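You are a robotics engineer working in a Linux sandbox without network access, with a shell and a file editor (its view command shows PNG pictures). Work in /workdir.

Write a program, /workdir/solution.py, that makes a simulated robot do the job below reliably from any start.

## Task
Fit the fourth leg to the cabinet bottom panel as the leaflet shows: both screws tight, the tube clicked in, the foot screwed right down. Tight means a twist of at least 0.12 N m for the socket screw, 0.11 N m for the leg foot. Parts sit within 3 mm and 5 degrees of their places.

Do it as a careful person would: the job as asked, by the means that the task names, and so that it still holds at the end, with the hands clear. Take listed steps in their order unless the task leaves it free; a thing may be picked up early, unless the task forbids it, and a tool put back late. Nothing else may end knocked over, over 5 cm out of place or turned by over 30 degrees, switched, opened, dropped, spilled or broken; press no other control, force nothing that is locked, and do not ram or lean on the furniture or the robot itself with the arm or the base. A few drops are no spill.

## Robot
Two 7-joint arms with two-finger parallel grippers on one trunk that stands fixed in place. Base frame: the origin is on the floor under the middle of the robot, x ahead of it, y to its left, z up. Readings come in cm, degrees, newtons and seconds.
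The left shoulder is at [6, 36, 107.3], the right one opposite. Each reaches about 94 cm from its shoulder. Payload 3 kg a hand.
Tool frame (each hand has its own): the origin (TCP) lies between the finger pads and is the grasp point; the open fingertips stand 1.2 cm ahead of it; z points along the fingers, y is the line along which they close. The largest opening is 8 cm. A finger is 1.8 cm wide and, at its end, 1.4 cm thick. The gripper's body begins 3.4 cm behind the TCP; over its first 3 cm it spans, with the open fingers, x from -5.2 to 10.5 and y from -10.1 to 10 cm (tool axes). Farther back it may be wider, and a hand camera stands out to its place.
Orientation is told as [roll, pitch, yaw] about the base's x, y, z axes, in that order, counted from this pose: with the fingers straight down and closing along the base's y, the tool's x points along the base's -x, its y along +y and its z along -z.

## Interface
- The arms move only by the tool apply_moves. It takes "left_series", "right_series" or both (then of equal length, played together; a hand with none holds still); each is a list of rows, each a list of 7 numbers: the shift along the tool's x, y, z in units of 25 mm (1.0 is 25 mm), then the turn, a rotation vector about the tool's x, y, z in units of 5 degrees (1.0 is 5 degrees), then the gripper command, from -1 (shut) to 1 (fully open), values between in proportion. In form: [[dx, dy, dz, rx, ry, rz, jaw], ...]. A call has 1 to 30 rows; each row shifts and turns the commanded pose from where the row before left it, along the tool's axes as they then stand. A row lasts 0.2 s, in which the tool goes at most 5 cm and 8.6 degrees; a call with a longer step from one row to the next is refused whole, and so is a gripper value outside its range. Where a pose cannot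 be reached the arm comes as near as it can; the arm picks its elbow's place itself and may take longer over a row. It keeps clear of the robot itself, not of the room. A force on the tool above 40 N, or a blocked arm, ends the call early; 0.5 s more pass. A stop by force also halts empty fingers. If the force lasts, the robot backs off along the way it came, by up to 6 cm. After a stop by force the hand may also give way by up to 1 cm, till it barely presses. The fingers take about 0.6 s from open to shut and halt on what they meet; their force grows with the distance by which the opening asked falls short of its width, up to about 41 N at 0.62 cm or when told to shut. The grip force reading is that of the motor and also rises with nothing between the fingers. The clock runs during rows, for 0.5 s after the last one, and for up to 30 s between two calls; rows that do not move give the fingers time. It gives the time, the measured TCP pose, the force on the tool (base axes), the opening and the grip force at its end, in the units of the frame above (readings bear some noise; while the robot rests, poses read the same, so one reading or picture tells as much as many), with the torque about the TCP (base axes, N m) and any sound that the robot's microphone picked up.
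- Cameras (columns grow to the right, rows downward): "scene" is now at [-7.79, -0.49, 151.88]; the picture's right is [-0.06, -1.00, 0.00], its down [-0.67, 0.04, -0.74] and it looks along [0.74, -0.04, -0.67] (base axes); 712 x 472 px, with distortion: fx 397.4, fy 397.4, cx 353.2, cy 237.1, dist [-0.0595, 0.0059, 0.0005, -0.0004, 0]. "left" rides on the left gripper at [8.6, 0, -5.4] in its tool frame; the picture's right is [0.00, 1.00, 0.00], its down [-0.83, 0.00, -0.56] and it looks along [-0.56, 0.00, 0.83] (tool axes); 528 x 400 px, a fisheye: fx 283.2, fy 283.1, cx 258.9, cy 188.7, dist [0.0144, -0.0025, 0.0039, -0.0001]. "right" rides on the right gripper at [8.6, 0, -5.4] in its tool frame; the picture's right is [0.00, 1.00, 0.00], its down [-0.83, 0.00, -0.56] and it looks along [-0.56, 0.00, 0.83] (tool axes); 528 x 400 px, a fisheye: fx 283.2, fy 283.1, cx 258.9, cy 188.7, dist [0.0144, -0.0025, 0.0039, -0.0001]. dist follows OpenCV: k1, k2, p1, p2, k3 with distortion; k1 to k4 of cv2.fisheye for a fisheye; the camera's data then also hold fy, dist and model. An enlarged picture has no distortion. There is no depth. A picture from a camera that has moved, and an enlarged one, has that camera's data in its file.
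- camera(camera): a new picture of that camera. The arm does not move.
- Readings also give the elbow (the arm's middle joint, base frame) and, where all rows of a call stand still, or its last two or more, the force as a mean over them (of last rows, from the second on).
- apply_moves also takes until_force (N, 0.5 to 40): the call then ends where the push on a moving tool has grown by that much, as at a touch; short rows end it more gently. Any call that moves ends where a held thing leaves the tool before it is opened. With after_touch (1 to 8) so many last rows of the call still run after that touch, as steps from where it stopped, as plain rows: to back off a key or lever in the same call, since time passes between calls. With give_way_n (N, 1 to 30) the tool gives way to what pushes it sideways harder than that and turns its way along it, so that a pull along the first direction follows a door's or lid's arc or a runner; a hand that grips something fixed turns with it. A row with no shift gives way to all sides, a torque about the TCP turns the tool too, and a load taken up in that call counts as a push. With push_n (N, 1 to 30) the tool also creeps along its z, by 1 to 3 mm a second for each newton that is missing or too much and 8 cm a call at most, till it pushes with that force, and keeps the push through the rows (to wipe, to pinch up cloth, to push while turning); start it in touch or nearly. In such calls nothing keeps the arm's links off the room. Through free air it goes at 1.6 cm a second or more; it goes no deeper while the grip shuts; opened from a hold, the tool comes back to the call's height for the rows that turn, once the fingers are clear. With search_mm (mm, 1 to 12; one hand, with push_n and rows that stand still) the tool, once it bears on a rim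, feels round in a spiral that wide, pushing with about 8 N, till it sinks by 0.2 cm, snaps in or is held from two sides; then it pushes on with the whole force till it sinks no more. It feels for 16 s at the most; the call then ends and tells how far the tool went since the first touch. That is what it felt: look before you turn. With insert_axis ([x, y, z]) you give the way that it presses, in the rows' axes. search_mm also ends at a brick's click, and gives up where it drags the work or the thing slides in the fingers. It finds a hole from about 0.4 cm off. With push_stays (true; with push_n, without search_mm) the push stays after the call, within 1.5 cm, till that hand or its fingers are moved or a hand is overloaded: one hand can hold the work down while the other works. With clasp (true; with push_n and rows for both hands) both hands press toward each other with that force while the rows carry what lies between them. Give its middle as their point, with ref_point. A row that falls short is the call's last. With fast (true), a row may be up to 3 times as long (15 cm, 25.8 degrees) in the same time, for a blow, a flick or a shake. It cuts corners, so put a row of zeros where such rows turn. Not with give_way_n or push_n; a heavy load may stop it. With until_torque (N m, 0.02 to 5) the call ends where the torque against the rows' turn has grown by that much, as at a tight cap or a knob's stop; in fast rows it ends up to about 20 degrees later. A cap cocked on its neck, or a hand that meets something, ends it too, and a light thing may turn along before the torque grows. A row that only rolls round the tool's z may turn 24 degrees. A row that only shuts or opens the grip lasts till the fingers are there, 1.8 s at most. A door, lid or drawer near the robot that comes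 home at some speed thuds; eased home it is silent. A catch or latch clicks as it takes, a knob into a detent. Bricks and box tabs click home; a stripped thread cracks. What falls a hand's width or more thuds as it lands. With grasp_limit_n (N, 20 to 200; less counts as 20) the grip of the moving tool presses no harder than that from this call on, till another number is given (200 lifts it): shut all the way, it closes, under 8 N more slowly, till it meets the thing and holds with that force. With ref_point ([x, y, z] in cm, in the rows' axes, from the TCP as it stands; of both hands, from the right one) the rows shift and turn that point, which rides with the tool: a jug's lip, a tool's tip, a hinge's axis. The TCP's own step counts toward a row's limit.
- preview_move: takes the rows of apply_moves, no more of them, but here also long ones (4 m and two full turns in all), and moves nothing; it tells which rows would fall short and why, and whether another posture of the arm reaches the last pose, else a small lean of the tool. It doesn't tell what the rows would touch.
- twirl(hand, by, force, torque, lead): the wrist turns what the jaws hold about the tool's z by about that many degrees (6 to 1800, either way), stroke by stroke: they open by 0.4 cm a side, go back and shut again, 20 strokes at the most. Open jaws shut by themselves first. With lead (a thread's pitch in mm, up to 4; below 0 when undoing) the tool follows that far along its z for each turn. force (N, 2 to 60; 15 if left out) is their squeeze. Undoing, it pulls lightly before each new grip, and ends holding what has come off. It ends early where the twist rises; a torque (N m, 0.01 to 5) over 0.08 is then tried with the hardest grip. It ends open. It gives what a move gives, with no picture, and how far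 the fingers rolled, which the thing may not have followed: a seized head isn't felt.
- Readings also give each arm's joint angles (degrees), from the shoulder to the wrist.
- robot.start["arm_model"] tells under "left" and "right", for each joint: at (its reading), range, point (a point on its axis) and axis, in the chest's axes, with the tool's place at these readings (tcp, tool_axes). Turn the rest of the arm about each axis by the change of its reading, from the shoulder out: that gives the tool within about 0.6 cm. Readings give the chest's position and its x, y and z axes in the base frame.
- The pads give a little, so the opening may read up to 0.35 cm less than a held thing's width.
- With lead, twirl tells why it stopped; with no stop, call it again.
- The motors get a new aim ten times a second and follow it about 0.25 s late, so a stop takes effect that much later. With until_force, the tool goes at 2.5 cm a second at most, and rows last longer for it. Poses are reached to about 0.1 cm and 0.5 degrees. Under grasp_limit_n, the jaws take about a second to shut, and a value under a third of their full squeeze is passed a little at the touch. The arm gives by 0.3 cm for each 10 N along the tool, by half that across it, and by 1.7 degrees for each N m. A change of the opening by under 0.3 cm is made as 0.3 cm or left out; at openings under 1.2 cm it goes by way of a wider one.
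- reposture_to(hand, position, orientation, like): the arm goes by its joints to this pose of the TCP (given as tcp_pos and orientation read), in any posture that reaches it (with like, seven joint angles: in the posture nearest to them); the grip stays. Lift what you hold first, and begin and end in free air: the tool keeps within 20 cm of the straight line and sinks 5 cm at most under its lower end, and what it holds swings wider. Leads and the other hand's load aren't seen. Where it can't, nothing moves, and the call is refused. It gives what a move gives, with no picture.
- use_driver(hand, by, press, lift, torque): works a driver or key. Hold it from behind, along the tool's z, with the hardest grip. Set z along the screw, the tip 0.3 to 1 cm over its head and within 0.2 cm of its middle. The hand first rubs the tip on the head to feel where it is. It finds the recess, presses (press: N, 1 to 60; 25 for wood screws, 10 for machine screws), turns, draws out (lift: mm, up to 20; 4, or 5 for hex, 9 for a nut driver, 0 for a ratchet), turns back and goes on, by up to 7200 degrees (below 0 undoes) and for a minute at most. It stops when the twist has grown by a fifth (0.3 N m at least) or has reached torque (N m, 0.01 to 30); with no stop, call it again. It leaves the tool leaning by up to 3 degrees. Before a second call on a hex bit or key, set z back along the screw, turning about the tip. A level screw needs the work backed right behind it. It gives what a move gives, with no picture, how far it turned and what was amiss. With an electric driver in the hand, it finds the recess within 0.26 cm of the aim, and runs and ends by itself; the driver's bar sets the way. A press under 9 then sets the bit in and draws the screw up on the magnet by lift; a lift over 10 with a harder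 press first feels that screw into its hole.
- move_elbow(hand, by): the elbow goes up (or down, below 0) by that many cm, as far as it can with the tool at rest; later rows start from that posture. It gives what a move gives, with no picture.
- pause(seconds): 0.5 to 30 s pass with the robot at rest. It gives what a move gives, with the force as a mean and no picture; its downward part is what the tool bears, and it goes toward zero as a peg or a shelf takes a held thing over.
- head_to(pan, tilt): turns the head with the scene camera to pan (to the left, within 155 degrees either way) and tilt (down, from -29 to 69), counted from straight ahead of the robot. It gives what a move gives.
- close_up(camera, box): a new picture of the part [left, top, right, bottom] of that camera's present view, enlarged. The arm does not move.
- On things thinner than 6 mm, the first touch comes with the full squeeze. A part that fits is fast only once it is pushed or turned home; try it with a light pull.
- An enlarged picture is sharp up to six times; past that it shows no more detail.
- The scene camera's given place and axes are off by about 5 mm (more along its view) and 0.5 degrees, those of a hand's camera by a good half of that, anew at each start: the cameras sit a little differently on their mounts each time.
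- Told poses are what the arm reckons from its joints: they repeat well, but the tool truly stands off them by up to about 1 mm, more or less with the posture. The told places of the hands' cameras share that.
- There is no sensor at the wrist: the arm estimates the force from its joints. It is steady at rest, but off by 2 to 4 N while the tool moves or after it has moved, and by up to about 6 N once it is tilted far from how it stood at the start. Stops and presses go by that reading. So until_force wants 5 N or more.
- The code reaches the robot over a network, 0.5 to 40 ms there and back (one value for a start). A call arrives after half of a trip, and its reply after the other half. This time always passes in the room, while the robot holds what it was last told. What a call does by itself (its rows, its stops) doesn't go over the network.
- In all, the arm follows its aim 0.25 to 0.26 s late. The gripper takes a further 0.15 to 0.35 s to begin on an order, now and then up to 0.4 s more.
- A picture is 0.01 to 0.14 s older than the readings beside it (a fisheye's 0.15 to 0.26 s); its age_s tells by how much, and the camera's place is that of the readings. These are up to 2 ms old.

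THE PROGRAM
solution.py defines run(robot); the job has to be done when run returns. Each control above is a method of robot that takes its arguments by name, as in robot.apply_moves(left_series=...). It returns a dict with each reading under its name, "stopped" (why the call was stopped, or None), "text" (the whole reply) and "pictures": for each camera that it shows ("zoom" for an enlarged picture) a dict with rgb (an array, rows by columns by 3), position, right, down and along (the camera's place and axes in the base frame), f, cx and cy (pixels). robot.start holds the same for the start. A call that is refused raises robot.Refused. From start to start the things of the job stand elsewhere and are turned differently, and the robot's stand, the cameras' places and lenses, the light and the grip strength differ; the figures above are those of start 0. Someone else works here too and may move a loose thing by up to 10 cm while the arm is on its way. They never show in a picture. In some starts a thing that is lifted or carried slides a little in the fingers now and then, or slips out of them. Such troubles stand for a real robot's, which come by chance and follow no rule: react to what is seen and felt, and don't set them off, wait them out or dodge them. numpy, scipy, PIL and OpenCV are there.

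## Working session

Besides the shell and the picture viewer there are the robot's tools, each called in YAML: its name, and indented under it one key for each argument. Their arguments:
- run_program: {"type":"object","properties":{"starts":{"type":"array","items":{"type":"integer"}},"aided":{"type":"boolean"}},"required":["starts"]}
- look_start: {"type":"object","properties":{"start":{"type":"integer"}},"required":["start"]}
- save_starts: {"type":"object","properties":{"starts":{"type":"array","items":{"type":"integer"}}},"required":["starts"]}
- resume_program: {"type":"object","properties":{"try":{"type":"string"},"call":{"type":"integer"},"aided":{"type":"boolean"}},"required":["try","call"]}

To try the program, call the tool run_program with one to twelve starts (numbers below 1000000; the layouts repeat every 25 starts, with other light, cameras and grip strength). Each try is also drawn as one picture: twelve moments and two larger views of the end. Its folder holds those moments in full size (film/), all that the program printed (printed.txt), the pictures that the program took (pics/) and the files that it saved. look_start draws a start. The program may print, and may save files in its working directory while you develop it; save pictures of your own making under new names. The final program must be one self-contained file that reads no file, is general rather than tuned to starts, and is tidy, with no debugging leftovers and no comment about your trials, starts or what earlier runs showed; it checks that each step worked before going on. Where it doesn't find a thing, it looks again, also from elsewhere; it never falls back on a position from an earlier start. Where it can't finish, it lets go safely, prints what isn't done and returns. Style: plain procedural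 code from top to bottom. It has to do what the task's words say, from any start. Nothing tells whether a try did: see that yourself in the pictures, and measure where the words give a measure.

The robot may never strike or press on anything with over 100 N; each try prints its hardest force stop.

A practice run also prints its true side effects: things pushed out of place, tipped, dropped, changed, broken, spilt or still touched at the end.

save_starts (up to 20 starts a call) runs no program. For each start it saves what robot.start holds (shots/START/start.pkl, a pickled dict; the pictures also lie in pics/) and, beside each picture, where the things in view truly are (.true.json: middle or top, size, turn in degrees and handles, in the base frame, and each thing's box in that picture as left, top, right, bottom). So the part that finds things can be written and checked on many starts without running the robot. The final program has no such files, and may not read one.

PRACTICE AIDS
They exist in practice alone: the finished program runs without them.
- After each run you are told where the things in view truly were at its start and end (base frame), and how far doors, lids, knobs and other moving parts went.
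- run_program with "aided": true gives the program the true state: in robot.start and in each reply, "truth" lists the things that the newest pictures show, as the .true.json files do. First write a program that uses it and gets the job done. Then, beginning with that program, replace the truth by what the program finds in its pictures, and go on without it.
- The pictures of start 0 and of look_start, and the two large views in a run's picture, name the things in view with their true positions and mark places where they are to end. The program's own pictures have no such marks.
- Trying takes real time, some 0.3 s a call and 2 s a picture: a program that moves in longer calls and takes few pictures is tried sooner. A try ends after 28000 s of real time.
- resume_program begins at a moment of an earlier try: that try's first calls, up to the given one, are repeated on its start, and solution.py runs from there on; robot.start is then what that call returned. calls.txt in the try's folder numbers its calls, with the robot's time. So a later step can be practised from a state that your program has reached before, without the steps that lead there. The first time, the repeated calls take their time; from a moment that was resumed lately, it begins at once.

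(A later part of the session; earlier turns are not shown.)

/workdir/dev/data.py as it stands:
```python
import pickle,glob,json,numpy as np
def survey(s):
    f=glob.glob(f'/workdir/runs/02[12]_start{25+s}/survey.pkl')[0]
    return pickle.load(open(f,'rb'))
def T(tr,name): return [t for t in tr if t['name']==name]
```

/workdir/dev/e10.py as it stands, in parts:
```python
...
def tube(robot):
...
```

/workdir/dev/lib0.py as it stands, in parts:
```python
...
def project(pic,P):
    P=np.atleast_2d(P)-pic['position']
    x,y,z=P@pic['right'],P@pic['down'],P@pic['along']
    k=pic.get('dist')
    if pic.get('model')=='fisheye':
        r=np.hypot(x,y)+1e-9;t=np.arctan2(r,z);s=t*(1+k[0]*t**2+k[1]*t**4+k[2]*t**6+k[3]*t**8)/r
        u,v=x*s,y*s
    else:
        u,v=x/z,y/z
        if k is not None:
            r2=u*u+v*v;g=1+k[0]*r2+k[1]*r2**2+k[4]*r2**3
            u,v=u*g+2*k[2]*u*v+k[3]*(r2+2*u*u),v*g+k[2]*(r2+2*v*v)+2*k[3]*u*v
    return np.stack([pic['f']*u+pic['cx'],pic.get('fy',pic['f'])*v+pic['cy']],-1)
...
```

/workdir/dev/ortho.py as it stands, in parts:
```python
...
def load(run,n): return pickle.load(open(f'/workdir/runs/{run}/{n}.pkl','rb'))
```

View /workdir/my/a.png

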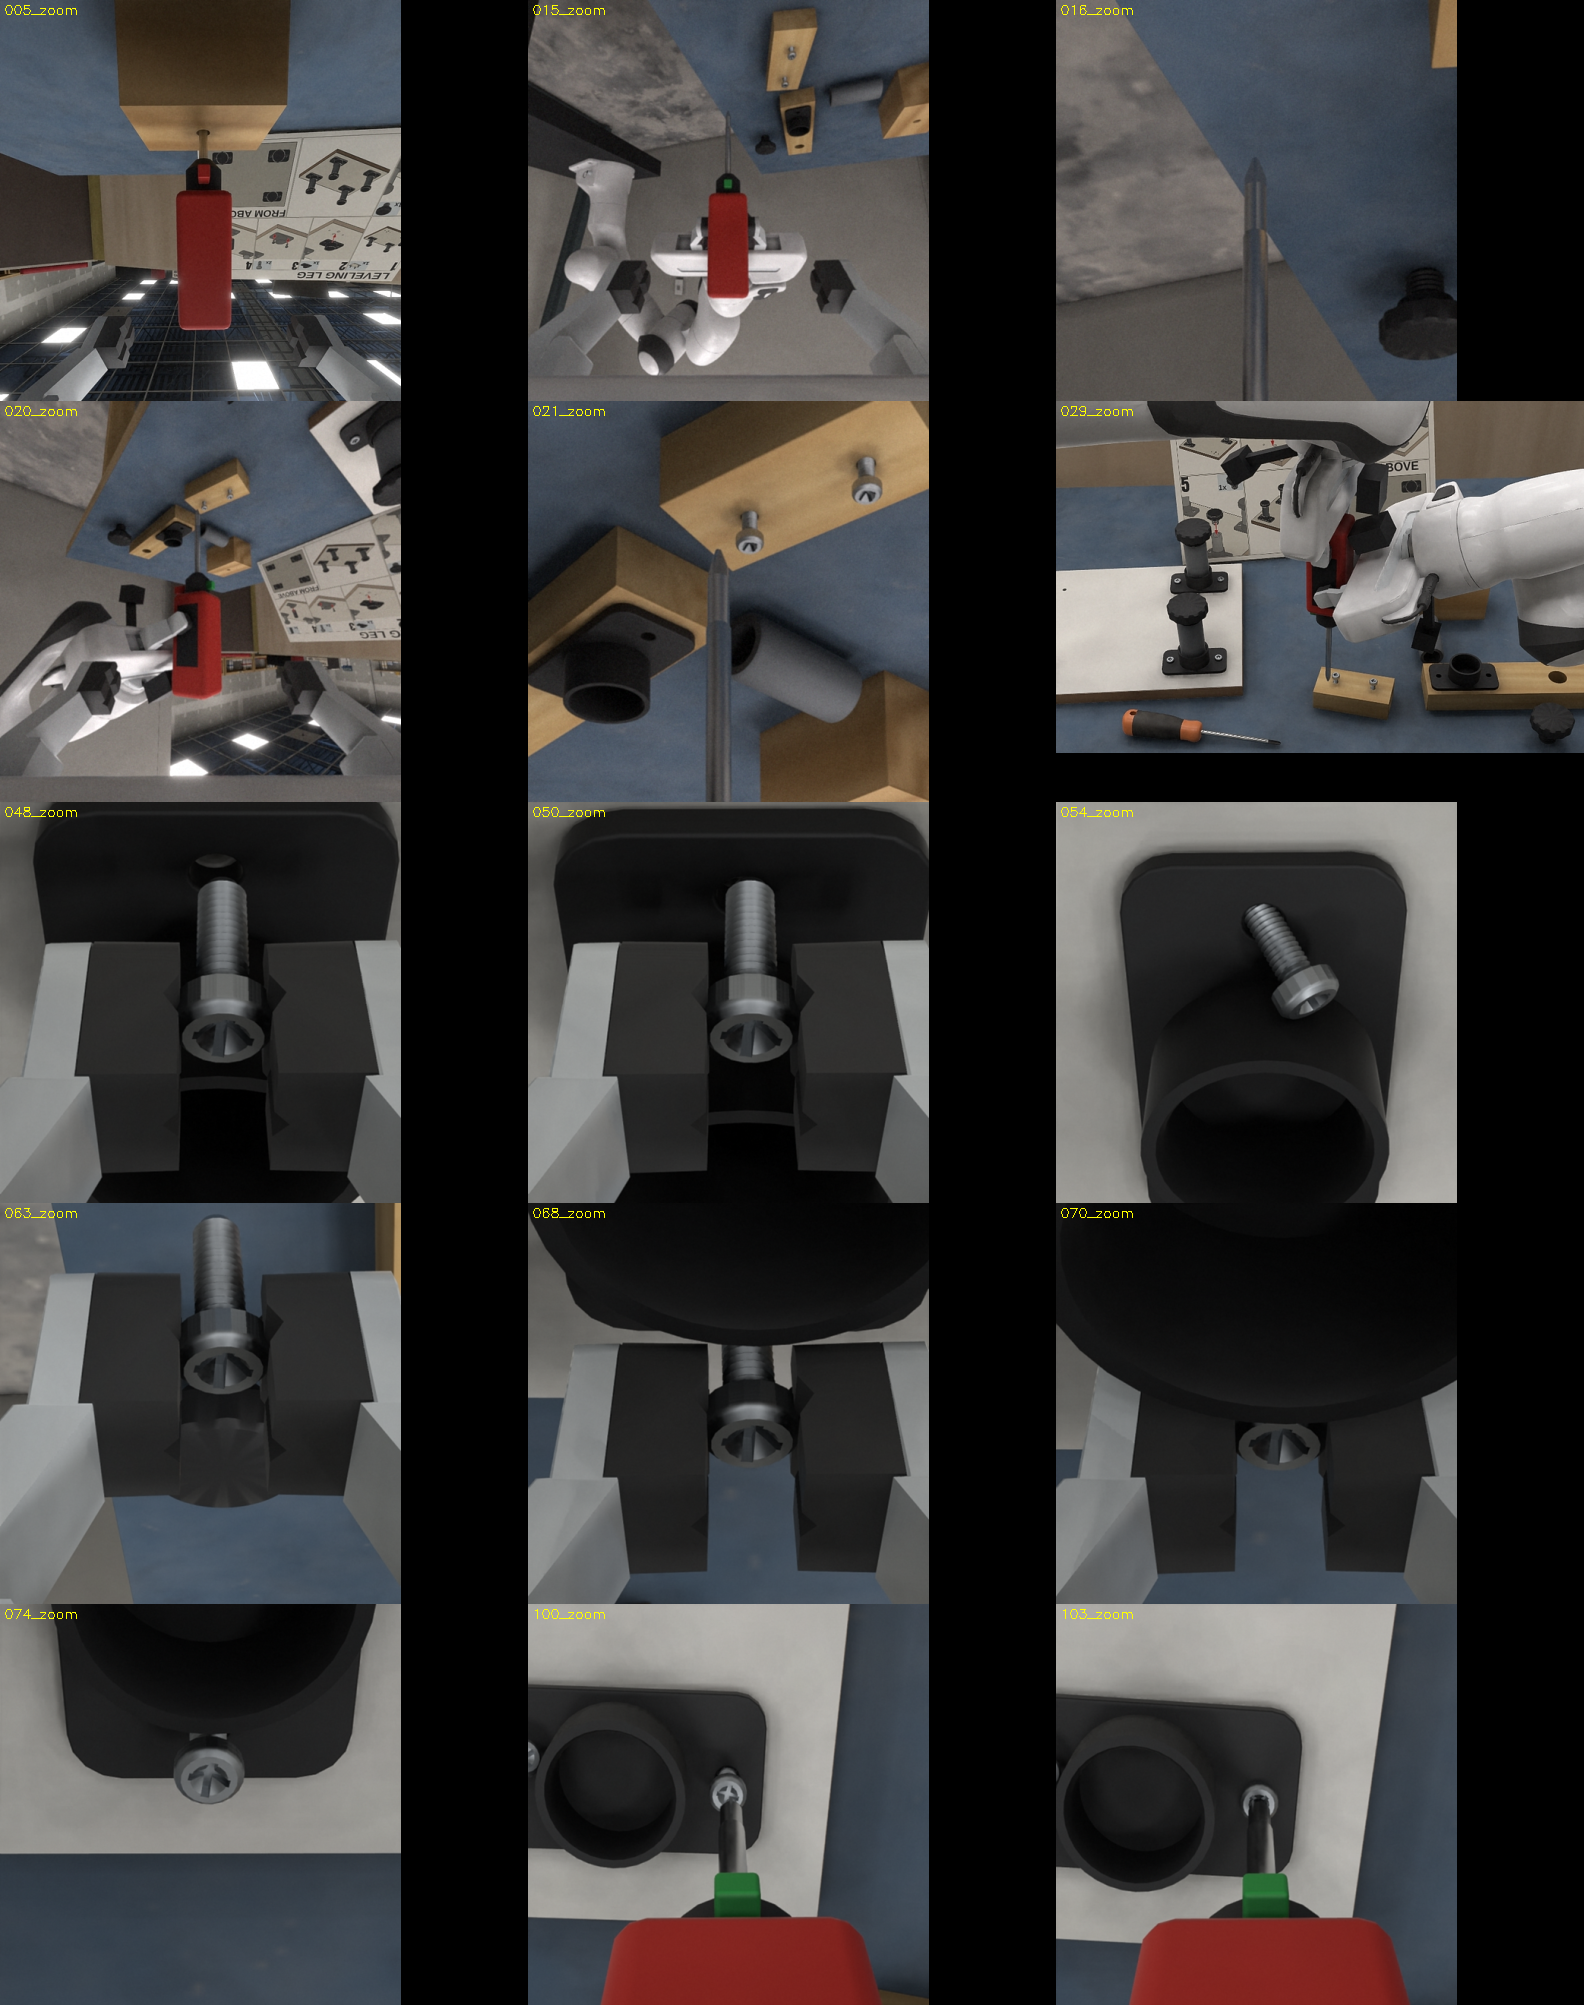

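```bash
cd /workdir; cat > src/a_shapes.py <<'E'
"""Fit the fourth levelling leg to the cabinet bottom panel.

The left hand assembles: socket, two screws, tube, foot. The right hand fetches what the
left one cannot reach. Things are found by fitting their shapes to the pictures.
Lengths are in cm and angles in degrees; a pose is a 4 x 4 matrix in the base frame.
"""
import itertools

import cv2
import numpy as np
from scipy.optimize import least_squares, minimize
from scipy.spatial.transform import Rotation

# ---------------------------------------------------------------- poses

X, Y, Z = np.eye(3)
inv = np.linalg.inv
norm = np.linalg.norm


def unit(vector):
    return np.asarray(vector, float) / max(norm(vector), 1e-9)


def shift(x=0.0, y=0.0, z=0.0):
    pose = np.eye(4)
    pose[:3, 3] = x, y, z
    return pose


def turn(axis, angle=1.0):
    """Turn about the axis by the angle times the axis' length."""
    pose = np.eye(4)
    pose[:3, :3] = cv2.Rodrigues(np.radians(angle) * np.asarray(axis, float))[0]
    return pose


def turn_vector(pose):
    return np.degrees(Rotation.from_matrix(pose[:3, :3]).as_rotvec())


def swing(source, target):
    """The smallest turn that takes one direction to another."""
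    return turn(unit(np.cross(source, target)), angle_between(source, target))


def angle_between(a, b):
    return np.degrees(np.arctan2(norm(np.cross(a, b)), np.dot(a, b)))


def apply(pose, points):
    return np.asarray(points) @ pose[:3, :3].T + pose[:3, 3]


def about(point, motion):
    """The motion, taken about the given point instead of the origin."""
    return shift(*point) @ motion @ shift(*-np.asarray(point))


def heading(vector):
    return np.degrees(np.arctan2(vector[1], vector[0]))


def wrap(angle, period=360):
    return (angle + period / 2) % period - period / 2


def distance(a, b):
    return norm(a[:3, 3] - b[:3, 3])


# ---------------------------------------------------------------- shapes

TABLE = 74.0
PANEL_TOP = 1.9
SEAT = shift(12.2, -8.75, PANEL_TOP)          # the free socket's place on the panel
FITTED = [(-12.2, -8.75), (-12.2, 8.75), (12.2, 8.75)]
PEG_HOLES = [(0, -1.2, 0), (0, 1.2, 0)]
SCREW_HOLES = [(-3.3, 0, 0), (3.3, 0, 0)]
PLATE, BOSS = 0.5, 2.6                        # heights of the socket over its underside
TUBE_LENGTH, FOOT_HEIGHT, SCREW_LENGTH, DRIVER_LENGTH = 7.5, 4.1, 2.1, 22.0
THREAD_LENGTH = 1.8


def slab(colour, length, width, bottom, top, corner=0.0, x=0.0, y=0.0):
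    """A box with rounded upright edges, with its outline's points and some inner points."""
    middle = np.array([x, y, (bottom + top) / 2])
    half = np.array([length, width, top - bottom]) / 2
    rim = []
    for quarter, signs in enumerate(((1, 1), (-1, 1), (-1, -1), (1, -1))):
        for angle in np.linspace(0, np.pi / 2, 7 if corner else 1) + quarter * np.pi / 2:
            rim.append((half[:2] - corner) * signs + corner * np.array([np.cos(angle), np.sin(angle)]))
    outline = np.array([(*point, z) for point in rim for z in (-half[2], half[2])])
    steps = [np.linspace(-1, 1, int(min(2 + size / 1.5, 7))) * max(size - 0.25 - 0.3 * corner, 0) for size in half]
    inner = np.unique(list(itertools.product(*steps)), axis=0)
    return dict(colour=colour, middle=middle, half=half, corner=corner,
                outline=outline + middle, inner=inner + middle)


def rod(colour, diameter, bottom, top, x=0.0, y=0.0):
    return slab(colour, diameter, diameter, bottom, top, diameter / 2, x, y)


def fitted_leg(x, y):
    return [slab('black', 8.8, 4.8, PANEL_TOP, PANEL_TOP + PLATE, 0.8, x, y),
            rod('any', 3.9, PANEL_TOP, 11.0, x, y), rod('black', 5.1, 11.0, 12.2, x, y)]


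# Each thing is a list of parts; later parts hide earlier ones. The socket's origin is on its
# underside, the driver's and the screw's at the tip, the foot's at the end of its stud. The
# tube's origin is its middle, and its z points to the countersunk end, which takes the foot.
SHAPES = {
    'panel': [slab('any', 37, 28, 0, PANEL_TOP), slab('white', 37, 28, PANEL_TOP - 0.01, PANEL_TOP)]
             + [part for x, y in FITTED for part in fitted_leg(x, y)],
    'driver': [rod('any', 0.7, 0, 9), rod('any', 2.6, 9, 11), slab('red', 4.2, 4.2, 11, DRIVER_LENGTH, 0.5)],
    'tool block': [slab('wood', 10.5, 7, 0, 7)],
    'parts block': [slab('wood', 22, 6, 0, 3)],
    'screw block': [slab('wood', 10, 5, 0, 3)],
    'screwdriver': [rod('any', 0.6, -15.7, -4.7), rod('orange', 2.5, -5.3, -3.3),
                    rod('orange', 2.9, 3.1, 4.7), rod('black', 3.1, -3.3, 3.1)],
    'socket': [slab('black', 8.8, 4.8, 0, PLATE, 0.8), rod('black', 4.1, PLATE, BOSS)],
    'foot': [rod('black', 2.1, 0, THREAD_LENGTH), rod('black', 2.9, THREAD_LENGTH, 2.9),
             rod('black', 5.1, 2.9, FOOT_HEIGHT)],
    'tube': [rod('grey', 3.4, -TUBE_LENGTH / 2, TUBE_LENGTH / 2)],
    'screw': [rod('steel', 0.6, 0, 1.6), rod('steel', 1.05, 1.6, SCREW_LENGTH)],
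}

# The ways in which each thing can rest, before it is turned about the upright and shifted.
UPRIGHT = shift(z=TABLE)
STANCES = {
    'panel': [UPRIGHT],
    'driver': [shift(z=TABLE + 0.6)],
    'tool block': [UPRIGHT],
    'parts block': [UPRIGHT],
    'screw block': [UPRIGHT],
    'screwdriver': [shift(z=TABLE + 1.5) @ turn(Y, 90)],
    'socket': [shift(z=TABLE + 3)],
    'foot': [UPRIGHT, shift(x=-2, z=TABLE + 0.85) @ turn(Y, 60), shift(z=TABLE + FOOT_HEIGHT) @ turn(Y, 180)],
    'tube': [shift(z=TABLE + 1.7) @ turn(Y, 90), shift(z=TABLE + TUBE_LENGTH / 2)],
}


def gap(points, name, pose):
    """The least distance from the points to the thing; below zero inside it."""
    local = apply(inv(pose), points)
    least = np.inf
    for part in SHAPES[name]:
        out = np.abs(local - part['middle']) - part['half']
        flat = out[:, :2] + part['corner']
        side = np.hypot(*np.maximum(flat, 0).T) + np.minimum(flat.max(1), 0) - part['corner']
        outside = np.hypot(np.maximum(side, 0), np.maximum(out[:, 2], 0))
        least = min(least, (outside + np.minimum(np.maximum(side, out[:, 2]), 0)).min())
    return least


def outline(name, pose):
    return apply(pose, np.vstack([part['outline'] for part in SHAPES[name]]))


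E
cat > src/b_vision.py <<'E'
# ---------------------------------------------------------------- pictures

def camera_pose(picture):
    pose = shift(*picture['position'])
    pose[:3, :3] = Rotation.from_matrix(np.transpose([picture[key] for key in ('right', 'down', 'along')])).as_matrix()
    return pose


def project(view, points):
    local = (np.asarray(points) - view['pose'][:3, 3]) @ view['pose'][:3, :3]
    return local[..., :2] / np.maximum(local[..., 2:], 0.5) * view['f'] + view['centre']


def back_project(view, pixels, height):
    """The points at that height which show at the pixels."""
    flat = (np.atleast_2d(pixels) - view['centre']) / view['f']
    rays = np.c_[flat, np.ones(len(flat))] @ view['pose'][:3, :3].T
    eye = view['pose'][:3, 3]
    return eye + rays * ((height - eye[2]) / np.minimum(rays[:, 2:], -1e-3))


def in_picture(view, points, border=0):
    pixels = project(view, points)
    return np.all((pixels >= border) & (pixels < np.array(view['light'].shape[::-1]) - 1 - border), axis=-1)


def make_view(picture):
    """An enlarged picture with its camera, as logarithms of brightness and of two colour ratios."""
    colour = np.log(cv2.GaussianBlur(picture['rgb'].astype(np.float32), (0, 0), 1.0) + 4)
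    return dict(pose=camera_pose(picture), f=picture['f'], centre=np.array([picture['cx'], picture['cy']]),
                light=colour.mean(2), warm=colour[..., 0] - colour[..., 2], red=colour[..., 0] - colour[..., 1])


def above(values, level, softness):
    return np.clip((values - level) / softness, -1, 1)


def colour_evidence(view):
    """For each colour, how much each pixel speaks for it (1) or against it (-1).

    Colours are judged against the blue table top, which takes out the light's strength and cast.
    """
    smooth = cv2.blur(view['warm'], (7, 7))
    lit = view['light'] > np.median(view['light']) - 0.7
    blue = lit & (smooth < np.percentile(smooth[lit], 4) + 0.08)
    light, warm, red = (view[key] - np.median(view[key][blue]) for key in ('light', 'warm', 'red'))
    table = np.minimum(-above(cv2.blur(warm, (3, 3)), 0.115, 0.05), above(light, -1.3, 0.2))
    plain = np.minimum(-table, np.maximum(-above(warm, 0.52, 0.1), -above(light, -1.3, 0.2)))
    tinted = above(warm, 0.58, 0.1)
    evidence = {
        'white': np.minimum(plain, above(light, 0.42, 0.1)),
        'grey': np.minimum.reduce([plain, -above(light, 0.5, 0.1), np.maximum(above(light, -0.45, 0.15), 0.15)]),
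        'black': np.minimum(plain, -above(light, -0.15, 0.15)),
        'wood': np.minimum(tinted, -above(red, 0.6, 0.1)),
        'orange': np.minimum.reduce([tinted, above(red, 0.55, 0.1), -above(red, 1.1, 0.1)]),
        'red': above(red, 1.0, 0.15),
    }
    # Another thing may stand in front, so only bare table speaks fully against a colour.
    evidence = {key: np.maximum(value, -0.65 - 0.35 * table) for key, value in evidence.items()}
    return dict(evidence, any=-0.3 * table, table=table)


def paint(view, parts, pose):
    """The picture region that the parts cover, and for each of its pixels the number of the part."""
    outlines = [project(view, apply(pose, part['outline'])) for part in parts]
    size = view['light'].shape[::-1]
    low = np.clip(np.min([points.min(0) for points in outlines], 0), 0, np.subtract(size, 1)).astype(int)
    high = np.clip(np.max([points.max(0) for points in outlines], 0) + 2, low + 1, size).astype(int)
    labels = np.zeros((high - low)[::-1], np.uint8)
    for number, points in enumerate(outlines, 1):
        hull = cv2.convexHull(np.round(np.clip(points - low, -3e4, 3e4) * 16).astype(np.int32))
        cv2.fillConvexPoly(labels, hull, number, shift=4)
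    return (slice(low[1], high[1]), slice(low[0], high[0])), labels


def agreement(view, evidence, parts, pose):
    """The evidence summed over the shape's picture, and the area that this picture has."""
    region, labels = paint(view, parts, pose)
    total = area = 0.0
    for number, part in enumerate(parts, 1):
        mask = cv2.compare(labels, number, cv2.CMP_EQ)
        count = cv2.countNonZero(mask)
        total += count * cv2.mean(evidence[part['colour']][region], mask)[0]
        area += count * (part['colour'] != 'any')
    return total, max(area, 1.0)


def silhouette(view, parts, pose, margin=0):
    region, labels = paint(view, parts, pose)
    mask = np.zeros(view['light'].shape, np.uint8)
    mask[region] = labels > 0
    return cv2.dilate(mask, np.ones((2 * margin + 1,) * 2, np.uint8)) > 0


def refine(view, evidence, parts, posed, steps, tolerance=0.02, stiffness=0.0):
    """Fit the shape, whose pose is posed(values). Gives the pose and the share of it that agrees."""
    steps = np.array(steps, float)
    area = agreement(view, evidence, parts, posed(0 * steps))[1]

    def misfit(values):
        return stiffness * values @ values - agreement(view, evidence, parts, posed(values * steps))[0] / area

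    values = 0 * steps
    for size in (1.0, 0.3):
        simplex = values + size * np.vstack([0 * steps, np.eye(len(steps))])
        values = minimize(misfit, values, method='Nelder-Mead', options=dict(
            initial_simplex=simplex, xatol=tolerance, fatol=1.0, maxfev=60 * len(steps))).x
    total, area = agreement(view, evidence, parts, posed(values * steps))
    return posed(values * steps), total / area


def slid(pose):
    """The poses that a thing takes when it is shifted and turned on a level top."""
    return lambda values: shift(*values[:2]) @ about(pose[:3, 3], turn(Z, values[2])) @ pose


def refine_standing(view, evidence, name, pose):
    extent = np.ptp(outline(name, pose), axis=0)[:2].max()
    return refine(view, evidence, SHAPES[name], slid(pose), (0.8, 0.8, 100 / extent), tolerance=0.05)


def search(view, evidence, name, stances, places):
    """Try the thing at all places, in all its stances and headings, and refine the best of them."""
    parts = [part for part in SHAPES[name] if part['colour'] != 'any']
    main = max(parts, key=lambda part: len(part['inner']))
    limit = np.array(view['light'].shape[::-1]) - 1

    def sample(part, pose, spots):
        pixels = project(view, spots[:, None] + apply(pose, part['inner']))
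        inside = np.all((pixels >= 0) & (pixels <= limit), axis=-1)
        pixels = np.clip(pixels, 0, limit).astype(int)
        return evidence[part['colour']][pixels[..., 1], pixels[..., 0]] * inside

    fits = []
    for stance in stances:
        spots = np.c_[places, np.zeros(len(places))]
        spots = spots[np.mean(sample(main, stance, spots) > 0, axis=1) > 0.15]
        tries = []
        for yaw in range(0, 360, 12) if len(spots) else ():
            pose = turn(Z, yaw) @ stance
            scores = np.hstack([sample(part, pose, spots) for part in parts]).mean(1)
            tries.append((scores.max(), shift(*spots[scores.argmax()]) @ pose))
        chosen = []
        for score, pose in sorted(tries, key=lambda item: -item[0]):
            if len(chosen) < 3 and all(distance(pose, other) > 3 or norm(turn_vector(inv(pose) @ other)) > 40
                                       for other in chosen):
                chosen.append(pose)
        fits += [refine_standing(view, evidence, name, pose) for pose in chosen]
    return max(fits, default=(None, -1.0), key=lambda fit: agreement(view, evidence, SHAPES[name], fit[0])[0])


def explain(view, evidence, name, pose, margin=2):
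    """Take the pixels that a thing accounts for out of the evidence for other things."""
    for colour in {part['colour'] for part in SHAPES[name]}:
        parts = [part for part in SHAPES[name] if part['colour'] == colour]
        mask = silhouette(view, parts, pose, margin)
        for key in ('grey', 'black') if colour in ('grey', 'black', 'any') else (colour,):
            evidence[key][mask] = np.minimum(evidence[key][mask], -0.2)


def grid(x_range, y_range, step):
    return np.mgrid[x_range[0]:x_range[1]:step, y_range[0]:y_range[1]:step].reshape(2, -1).T


E
cat > dev/v1.py <<'E'
import sys,time; sys.path.insert(0,'/workdir/dev')
from data import *
exec(open('/workdir/src/a_shapes.py').read()+open('/workdir/src/b_vision.py').read())
np.set_printoptions(precision=1,suppress=True,linewidth=220)
def overlay(pic,view,things):
    im=pic['rgb'][...,::-1].copy()
    for n,p in things.items():
        if p is None: continue
        for part in SHAPES[n.rstrip(' 12')]:
            h=cv2.convexHull(np.round(np.clip(project(view,apply(p,part['outline'])),-3e3,3e3)*16).astype(np.int32))
            cv2.polylines(im,[h],True,(0,255,255),1,cv2.LINE_AA,4)
    return im
if __name__=='__main__':
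  pics,tr=survey(int(sys.argv[1])); v=make_view(pics[2]); e=colour_evidence(v); v2=make_view(pics[1]); e2=colour_evidence(v2)
  ims=[cv2.resize(((e[k]+1)*127).astype(np.uint8),None,fx=.6,fy=.6) for k in('table','grey','black','wood','red')]+[cv2.resize(((e2[k]+1)*127).astype(np.uint8),None,fx=.6,fy=.6) for k in('white','black','orange','grey')]
  cv2.imwrite('/workdir/my/a.png',np.vstack([np.hstack(ims[i:i+3]) for i in(0,3,6)]))
E
python3 dev/v1.py 9
```

```text
(no output)
```

View /workdir/my/a.png

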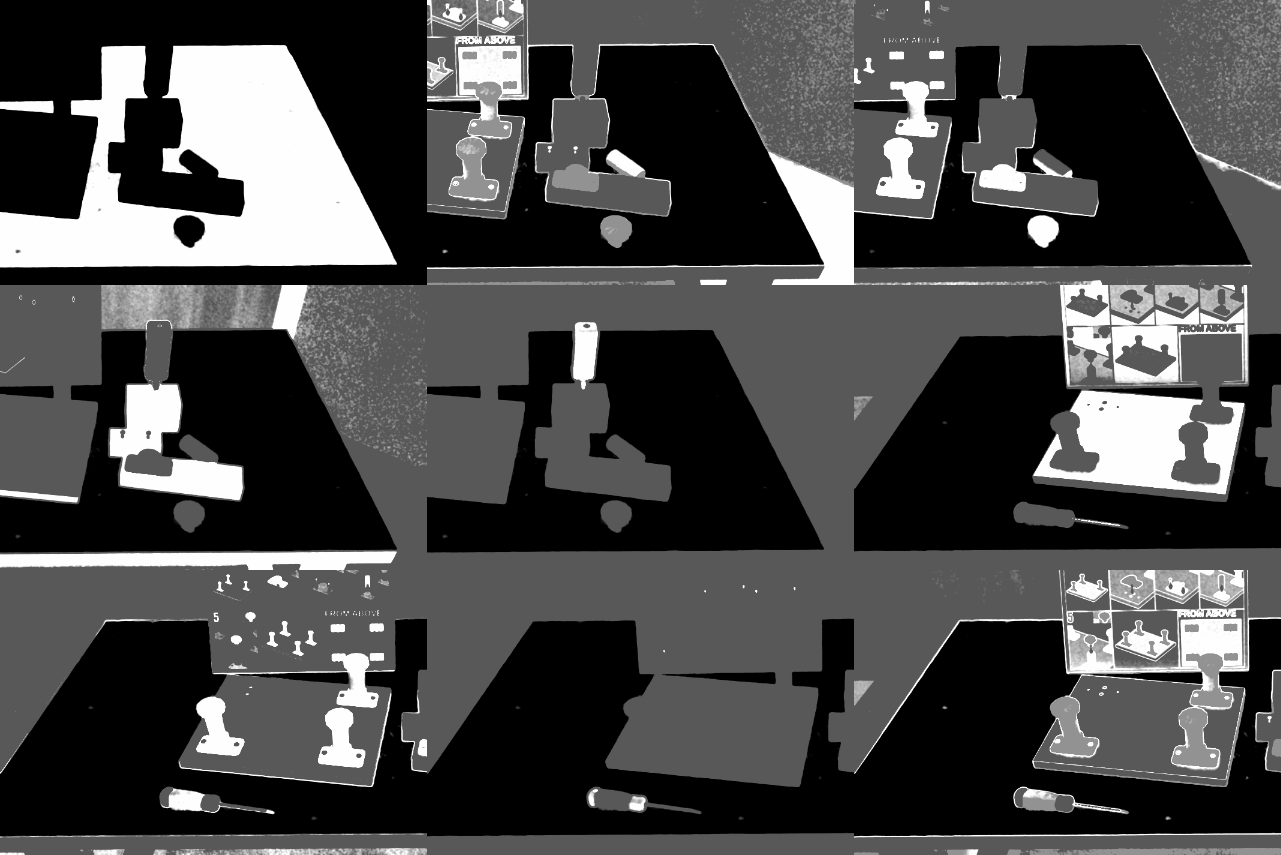

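```bash
cd /workdir; cat > dev/v2.py <<'E'
from v1 import *
def stitch(pics):
    L,R=pics[1:]; p=dict(L); f=560.; v=make_view(L)
    a=project(v,[[53,66,74],[53,-60,74],[100,0,98]]); flat=(a-v['centre'])/v['f']
    f=712/(flat[1,0]-flat[0,0]); p['f']=f; p['cx']=-flat[0,0]*f; p['cy']=237-f*(flat[0,1]+flat[2,1])/2
    u,w=np.meshgrid(np.arange(712),np.arange(475)); out=np.zeros((475,712,3),np.uint8)+60
    for q in (L,R):
        mx=((u-p['cx'])/f*q['f']+q['cx']).astype(np.float32); my=((w-p['cy'])/f*q['f']+q['cy']).astype(np.float32)
        ok=(mx>=0)&(mx<711)&(my>=0)&(my<474); out[ok]=cv2.remap(q['rgb'],mx,my,cv2.INTER_LINEAR)[ok]
    p['rgb']=out; return p
NAMES={'panel':'cabinet bottom panel','driver':'electric cross screwdriver','tool block':'tool block','parts block':'leg parts block','screw block':'screw block','screwdriver':'cross screwdriver','socket':'leg socket','foot':'leg foot','tube':'leg tube'}
def alltruth(s):
    tr=list(survey(s)[1]); d=json.load(open(sorted(glob.glob(f'/workdir/shots/{s}/pics/*scene.true.json'))[0])); return tr+(d if isinstance(d,list) else d['things'])
if __name__=='__main__':
  ims=[];W={}
  for s in range(24):
    pics,tr=survey(s); tr=alltruth(s); p=stitch(pics); t0=time.time(); v=make_view(p); e=colour_evidence(v)
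    tab=back_project(v,np.argwhere(cv2.erode(e['table'],np.ones((5,5)))>.5)[:,::-1],74); lo,hi=np.percentile(tab,[.1,99.9],axis=0)
    places=grid((lo[0]+1,100),(lo[1]+2,hi[1]-2),1.5); th={}; out=''
    for n in NAMES:
        th[n],q=search(v,e,n,STANCES[n],places)
        if th[n] is None: out+=f' {n} NONE'; continue
        explain(v,e,n,th[n]); t=T(tr,NAMES[n])
        o=outline(n,th[n]); c=apply(th[n],(lambda o:(o.min(0)+o.max(0))/2)(outline(n,np.eye(4))))
        d=(c-t[0]['centre'])[:2] if t else np.zeros(2)
        if n=='panel': d0=d; out+=f' {d} yaw{wrap(heading(th[n][:3,0])-t[0]["yaw"]):.0f}'
        out+=f' {n[:6]} {norm(d-d0) if t else -1:.1f}/{q:.2f}'
        if n in('foot','tube'): out+=f'/{angle_between(th[n][:3,2],Z)-t[0]["tilt"]:.0f}'
    print(s,f'{time.time()-t0:.1f}s',lo[:2],f'{hi[1]:.0f}',out); ims.append(overlay(p,v,th)[90:400]); W[s]=th
  pickle.dump(W,open('/workdir/dev/worlds.pkl','wb'))
  cv2.imwrite('/workdir/my/a.png',np.vstack([np.hstack([ims[i] for i in r]) for r in((0,9),(10,13),(15,18))]))
E
cd dev; python3 v2.py
```

```text
0 1.5s [ 56.1 -59.3] 64  [0.8 2.3] yaw1 panel 0.0/0.99 driver -1.0/0.78 tool b -1.0/0.91 parts  -1.0/0.66 screw  -1.0/0.81 screwd 0.7/0.71 socket 0.6/0.84 foot 0.3/0.71/-0 tube 56.3/1.00/-90
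1 1.5s [ 56.1 -55.9] 66  [ 0.2 -0.2] yaw-0 panel 0.0/0.95 driver -1.0/0.75 tool b -1.0/0.89 parts  -1.0/0.62 screw  -1.0/0.80 screwd 0.4/0.66 socket 0.2/0.80 foot 0.3/0.75/0 tube 28.2/1.00/-90
2 1.6s [ 56.  -62.3] 60  [ 0.7 -0.2] yaw0 panel 0.0/0.97 driver 0.9/0.80 tool b 1.4/0.88 parts  93.9/0.93 screw  26.5/0.96 screwd 0.2/0.67 socket 1.1/0.79 foot 1.1/0.85/0 tube 45.6/1.00/0
3 1.5s [ 53.6 -50.8] 68  [-2.9 -1.5] yaw0 panel 0.0/0.84 driver 2.2/0.69 tool b -1.0/0.84 parts  1.3/0.58 screw  0.9/0.73 screwd 36.8/0.67 socket 16.3/0.30 foot 55.2/0.50/60 tube 43.6/0.99/-90
4 1.5s [ 56.8 -52.2] 71  [ 1.5 -0.2] yaw1 panel 0.0/0.99 driver 0.2/0.77 tool b -1.0/0.91 parts  0.6/0.65 screw  0.3/0.81 screwd 0.7/0.69 socket 0.4/0.79 foot 0.5/0.86/0 tube 44.5/1.00/-90
5 1.5s [ 56.  -49.5] 73  [0.4 1.7] yaw1 panel 0.0/0.97 driver 0.8/0.72 tool b 0.2/0.89 parts  0.4/0.63 screw  0.2/0.72 screwd 43.8/0.67 socket 19.9/0.25 foot 64.9/0.55/60 tube 57.6/0.80/-90
6 1.4s [ 55.8 -45.6] 75  [-0.5 -0.4] yaw1 panel 0.0/0.91 driver 0.6/0.68 tool b 0.5/0.87 parts  0.7/0.58 screw  0.4/0.73 screwd 54.5/0.67 socket 13.6/0.41 foot 65.9/0.46/60 tube 36.8/1.00/-90
7 1.4s [ 55.4 -39.4] 82  [-0.5  0.8] yaw0 panel 0.0/0.94 driver 1.7/0.69 tool b 0.8/0.86 parts  0.5/0.59 screw  0.4/0.77 screwd 0.3/0.66 socket 0.2/0.73 foot 1.0/0.68/-0 tube 35.5/0.99/-90
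8 1.3s [ 55.8 -51.2] 70  [-0.2 -0.2] yaw0 panel 0.0/0.95 driver 0.7/0.74 tool b 0.5/0.89 parts  0.4/0.61 screw  0.3/0.77 screwd 0.3/0.69 socket 0.3/0.76 foot 0.3/0.74/0 tube 89.9/1.00/0
9 1.4s [ 54.4 -50.9] 71  [-1.4  0.4] yaw0 panel 0.0/0.93 driver 0.7/0.75 tool b -1.0/0.90 parts  0.8/0.66 screw  2.2/0.08 screwd 48.1/0.67 socket 12.0/0.38 foot 51.0/0.50/60 tube 58.7/0.90/0
10 1.4s [ 54.7 -45.6] 76  [-1.2  0.3] yaw0 panel 0.0/0.96 driver 0.9/0.76 tool b -1.0/0.90 parts  0.5/0.65 screw  0.2/0.78 screwd 0.3/0.70 socket 0.8/0.81 foot 0.8/0.42/-60 tube 39.9/0.98/-90
11 1.2s [ 56.1 -52.7] 70  [ 0.8 -0.7] yaw-0 panel 0.0/0.99 driver 0.8/0.76 tool b -1.0/0.77 parts  0.4/0.66 screw  0.2/0.59 screwd 0.5/0.68 socket 0.2/0.82 foot 0.7/0.64/-0 tube 39.4/0.89/-90
12 1.3s [ 54.5 -50.5] 69  [-1.8 -0.8] yaw1 panel 0.0/0.89 driver 2.0/0.70 tool b 0.9/0.85 parts  1.1/0.61 screw  0.8/0.77 screwd 0.2/0.65 socket 0.8/0.71 foot 0.9/0.81/60 tube 34.7/0.87/-90
13 1.2s [ 56.2 -51.7] 70  [ 0.5 -1.1] yaw1 panel 0.0/0.95 driver 0.5/0.75 tool b -1.0/0.88 parts  0.3/0.48 screw  0.3/0.80 screwd 30.1/0.68 socket 10.3/0.41 foot 39.4/0.57/55 tube 99.5/0.92/0
14 1.4s [ 54.9 -50.6] 71  [-1.  0.] yaw1 panel 0.0/0.94 driver 1.2/0.75 tool b 0.3/0.88 parts  0.3/0.60 screw  0.4/0.79 screwd 0.2/0.69 socket 0.2/0.77 foot 0.5/0.84/0 tube 54.3/0.90/0
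15 1.2s [ 56.2 -49.3] 72  [0.7 1.2] yaw-0 panel 0.0/0.96 driver 1.7/0.74 tool b 0.2/0.72 parts  0.3/0.64 screw  0.1/0.77 screwd 0.3/0.68 socket 0.3/0.79 foot 10.3/0.64/-60 tube 31.3/0.88/0
16 1.3s [ 55.5 -61. ] 62  [-0.1  0.5] yaw0 panel 0.0/0.97 driver 0.6/0.77 tool b -1.0/0.90 parts  0.3/0.64 screw  0.4/0.80 screwd 67.2/0.78 socket 0.2/0.77 foot 0.4/0.78/0 tube 0.5/0.50/0
17 1.3s [ 55.8 -55.8] 66  [0.1 0.2] yaw1 panel 0.0/0.97 driver 0.8/0.75 tool b -1.0/0.89 parts  0.3/0.64 screw  0.3/0.72 screwd 47.9/0.67 socket 46.8/0.16 foot 0.6/0.81/-0 tube 0.1/0.53/0
18 1.3s [ 57.4 -55.7] 66  [1.9 0.2] yaw0 panel 0.0/0.97 driver 1.3/0.75 tool b 0.1/0.88 parts  0.0/0.63 screw  0.0/0.80 screwd 0.4/0.65 socket 0.4/0.76 foot 0.8/0.84/0 tube 0.6/0.51/0
19 1.4s [ 54.8 -49.9] 71  [-1.1  0.2] yaw-0 panel 0.0/0.90 driver 1.8/0.72 tool b 0.5/0.83 parts  0.6/0.64 screw  0.3/0.70 screwd 0.1/0.63 socket 0.8/0.75 foot 0.8/0.74/0 tube 0.7/0.64/0
20 1.4s [ 56.6 -40.8] 82  [1.5 0.7] yaw-0 panel 0.0/0.99 driver 0.4/0.75 tool b -1.0/0.91 parts  0.5/0.63 screw  0.4/0.83 screwd 0.7/0.70 socket 0.6/0.79 foot 0.6/0.77/-0 tube 42.1/0.98/-90
21 1.4s [ 56.4 -46.2] 77  [1.2 0.6] yaw0 panel 0.0/0.99 driver 0.7/0.74 tool b 0.7/0.75 parts  0.4/0.61 screw  0.3/0.80 screwd 0.7/0.63 socket 0.3/0.76 foot 1.5/0.90/-0 tube 0.4/0.67/0
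22 1.4s [ 56.1 -50.4] 72  [0.6 1.2] yaw1 panel 0.0/0.98 driver 0.4/0.75 tool b -1.0/0.92 parts  0.5/0.66 screw  0.6/0.67 screwd 0.5/0.64 socket 0.7/0.77 foot 0.4/0.86/0 tube 0.8/0.62/0
23 1.5s [ 55. -54.] 67  [-0.3  0.8] yaw-0 panel 0.0/0.93 driver 2.2/0.72 tool b -1.0/0.70 parts  0.7/0.61 screw  0.4/0.75 screwd 0.2/0.65 socket 0.7/0.77 foot 0.8/0.79/0 tube 1.2/0.61/0
```

View /workdir/my/a.png

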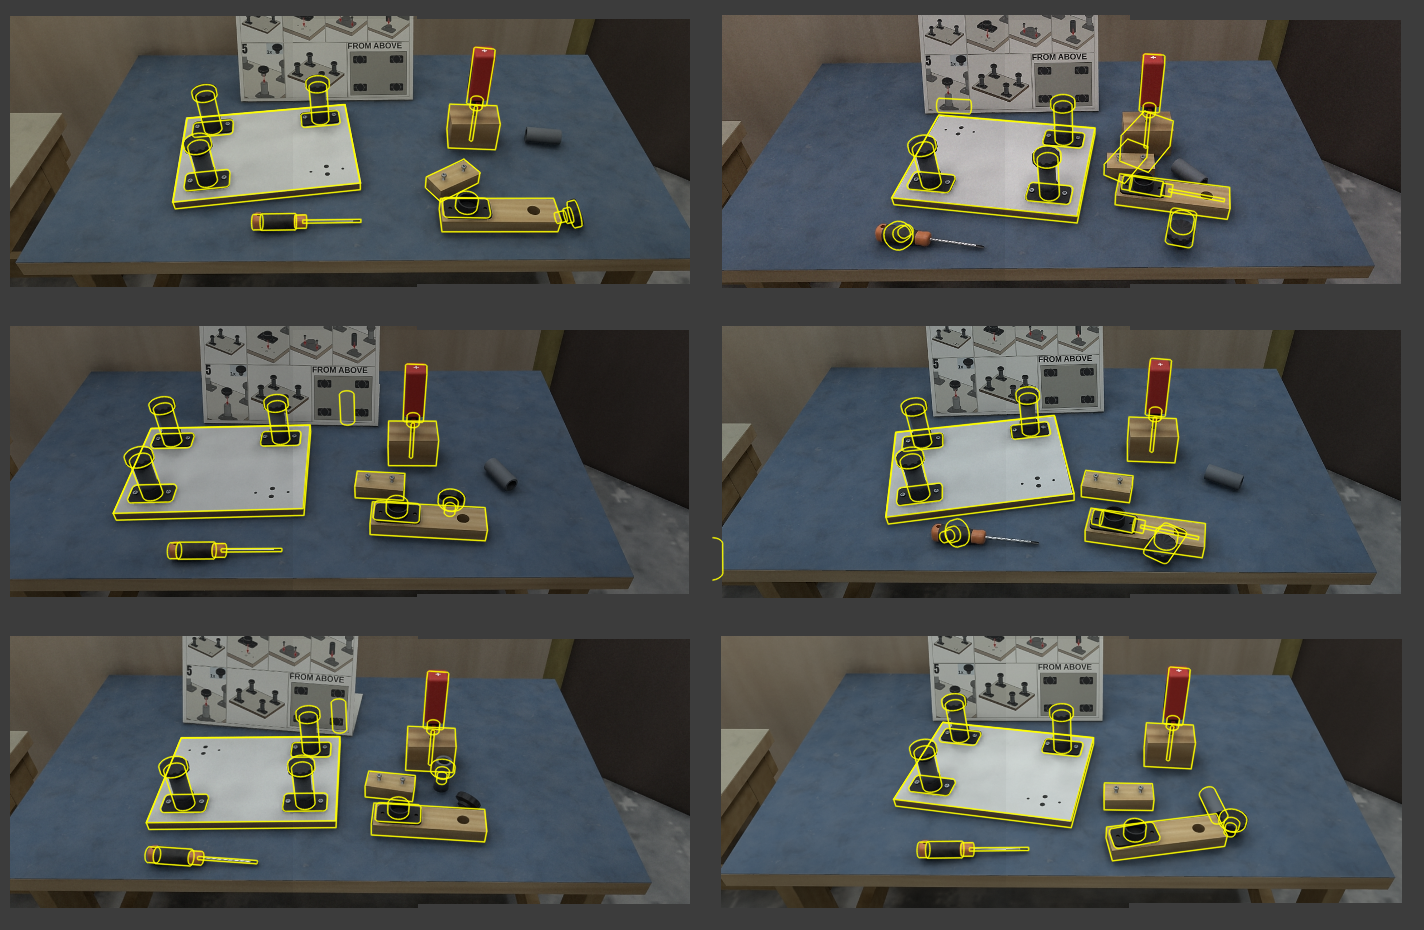

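```bash
cd /workdir/dev; cat > v3.py <<'E'
from v2 import *
np.set_printoptions(precision=2)
W=pickle.load(open('worlds.pkl','rb'))
for s in (0,1,4,7,8,10,12,14,19,20,21,22):
    pics,tr=survey(s); p=stitch(pics); v=make_view(p); e=colour_evidence(v); ref=np.array([np.median(v[k][e['table']>.9]) for k in('light','warm','red')])
    def S(n,P):
        u,w=project(v,apply(W[s][n],P)).round().astype(int); return np.array([np.median(v[k][w-1:w+2,u-1:u+2]) for k in('light','warm','red')])-ref
    print(s,'or',S('screwdriver',[0,0,-4.3]),S('screwdriver',[0,0,3.9]),'hand',S('screwdriver',[0,0,0]),'top',S('parts block',[0,0,3]),'side',S('tool block',[0,0,0]),'red',S('driver',[0,0,16]))
E
python3 v3.py; python3 - <<'E'
import sys; sys.path.insert(0,'/workdir/dev')
from v2 import *
v=pickle.load(open('/workdir/runs/010_start6/parts.pkl','rb'))+pickle.load(open('/workdir/runs/010_start6/tube.pkl','rb'))
ims=[]
for p in v:
    w=make_view(p); e=colour_evidence(w)
    ims.append(cv2.resize(((np.dstack([e['grey'],e['black'],e['wood']])+1)*127).astype(np.uint8),(330,330)))
cv2.imwrite('/workdir/my/a.png',np.vstack([np.hstack(ims[:4]),np.hstack(ims[4:])]))
E
```

```text
0 or [0.16 1.16 0.64] [-0.03  1.29  0.68] hand [-0.65  0.37  0.17] top [0.53 0.77 0.3 ] side [-0.5   1.01  0.41] red [-0.77  1.75  1.47]
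1 or [0.2  1.11 0.62] [0.07 1.14 0.62] hand [-0.6   0.36  0.17] top [0.52 0.76 0.31] side [-0.49  1.03  0.42] red [-0.69  1.69  1.41]
4 or [0.06 1.21 0.66] [-0.01  1.29  0.68] hand [-0.73  0.37  0.18] top [0.54 0.75 0.3 ] side [-0.48  1.02  0.42] red [-0.72  1.68  1.41]
7 or [0.02 1.22 0.66] [-0.22  1.15  0.62] hand [-0.84  0.38  0.19] top [0.51 0.76 0.3 ] side [-0.54  1.02  0.42] red [-0.75  1.7   1.41]
8 or [0.04 1.23 0.66] [-0.13  1.25  0.67] hand [-0.7   0.37  0.19] top [0.53 0.76 0.31] side [-0.57  1.03  0.42] red [-0.73  1.68  1.4 ]
10 or [0.12 1.18 0.64] [0.1  1.16 0.64] hand [-0.67  0.38  0.18] top [0.53 0.78 0.32] side [-0.51  1.05  0.43] red [-0.79  1.78  1.49]
12 or [0.03 1.22 0.65] [-0.18  1.29  0.69] hand [-0.76  0.36  0.17] top [0.51 0.78 0.31] side [-0.52  1.03  0.43] red [-0.76  1.75  1.47]
14 or [0.09 1.2  0.65] [0.03 1.27 0.68] hand [-0.66  0.38  0.18] top [0.53 0.75 0.3 ] side [-0.5   1.04  0.43] red [-0.73  1.72  1.43]
19 or [0.12 1.2  0.65] [-0.22  0.99  0.55] hand [-0.61  0.37  0.18] top [0.5  0.78 0.31] side [-0.62  1.04  0.42] red [-0.74  1.76  1.42]
20 or [0.1  1.21 0.66] [-0.01  1.05  0.58] hand [-0.55  0.34  0.17] top [0.51 0.78 0.31] side [-0.51  1.03  0.41] red [-0.77  1.71  1.45]
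21 or [0.15 1.13 0.62] [-0.42  0.6   0.33] hand [-0.55  0.35  0.18] top [0.5  0.75 0.3 ] side [-0.49  1.    0.41] red [-0.74  1.71  1.42]
22 or [0.19 1.12 0.61] [-0.07  0.95  0.53] hand [-0.57  0.36  0.18] top [0.5  0.77 0.31] side [-0.48  1.05  0.43] red [-0.71  1.71  1.4 ]
```

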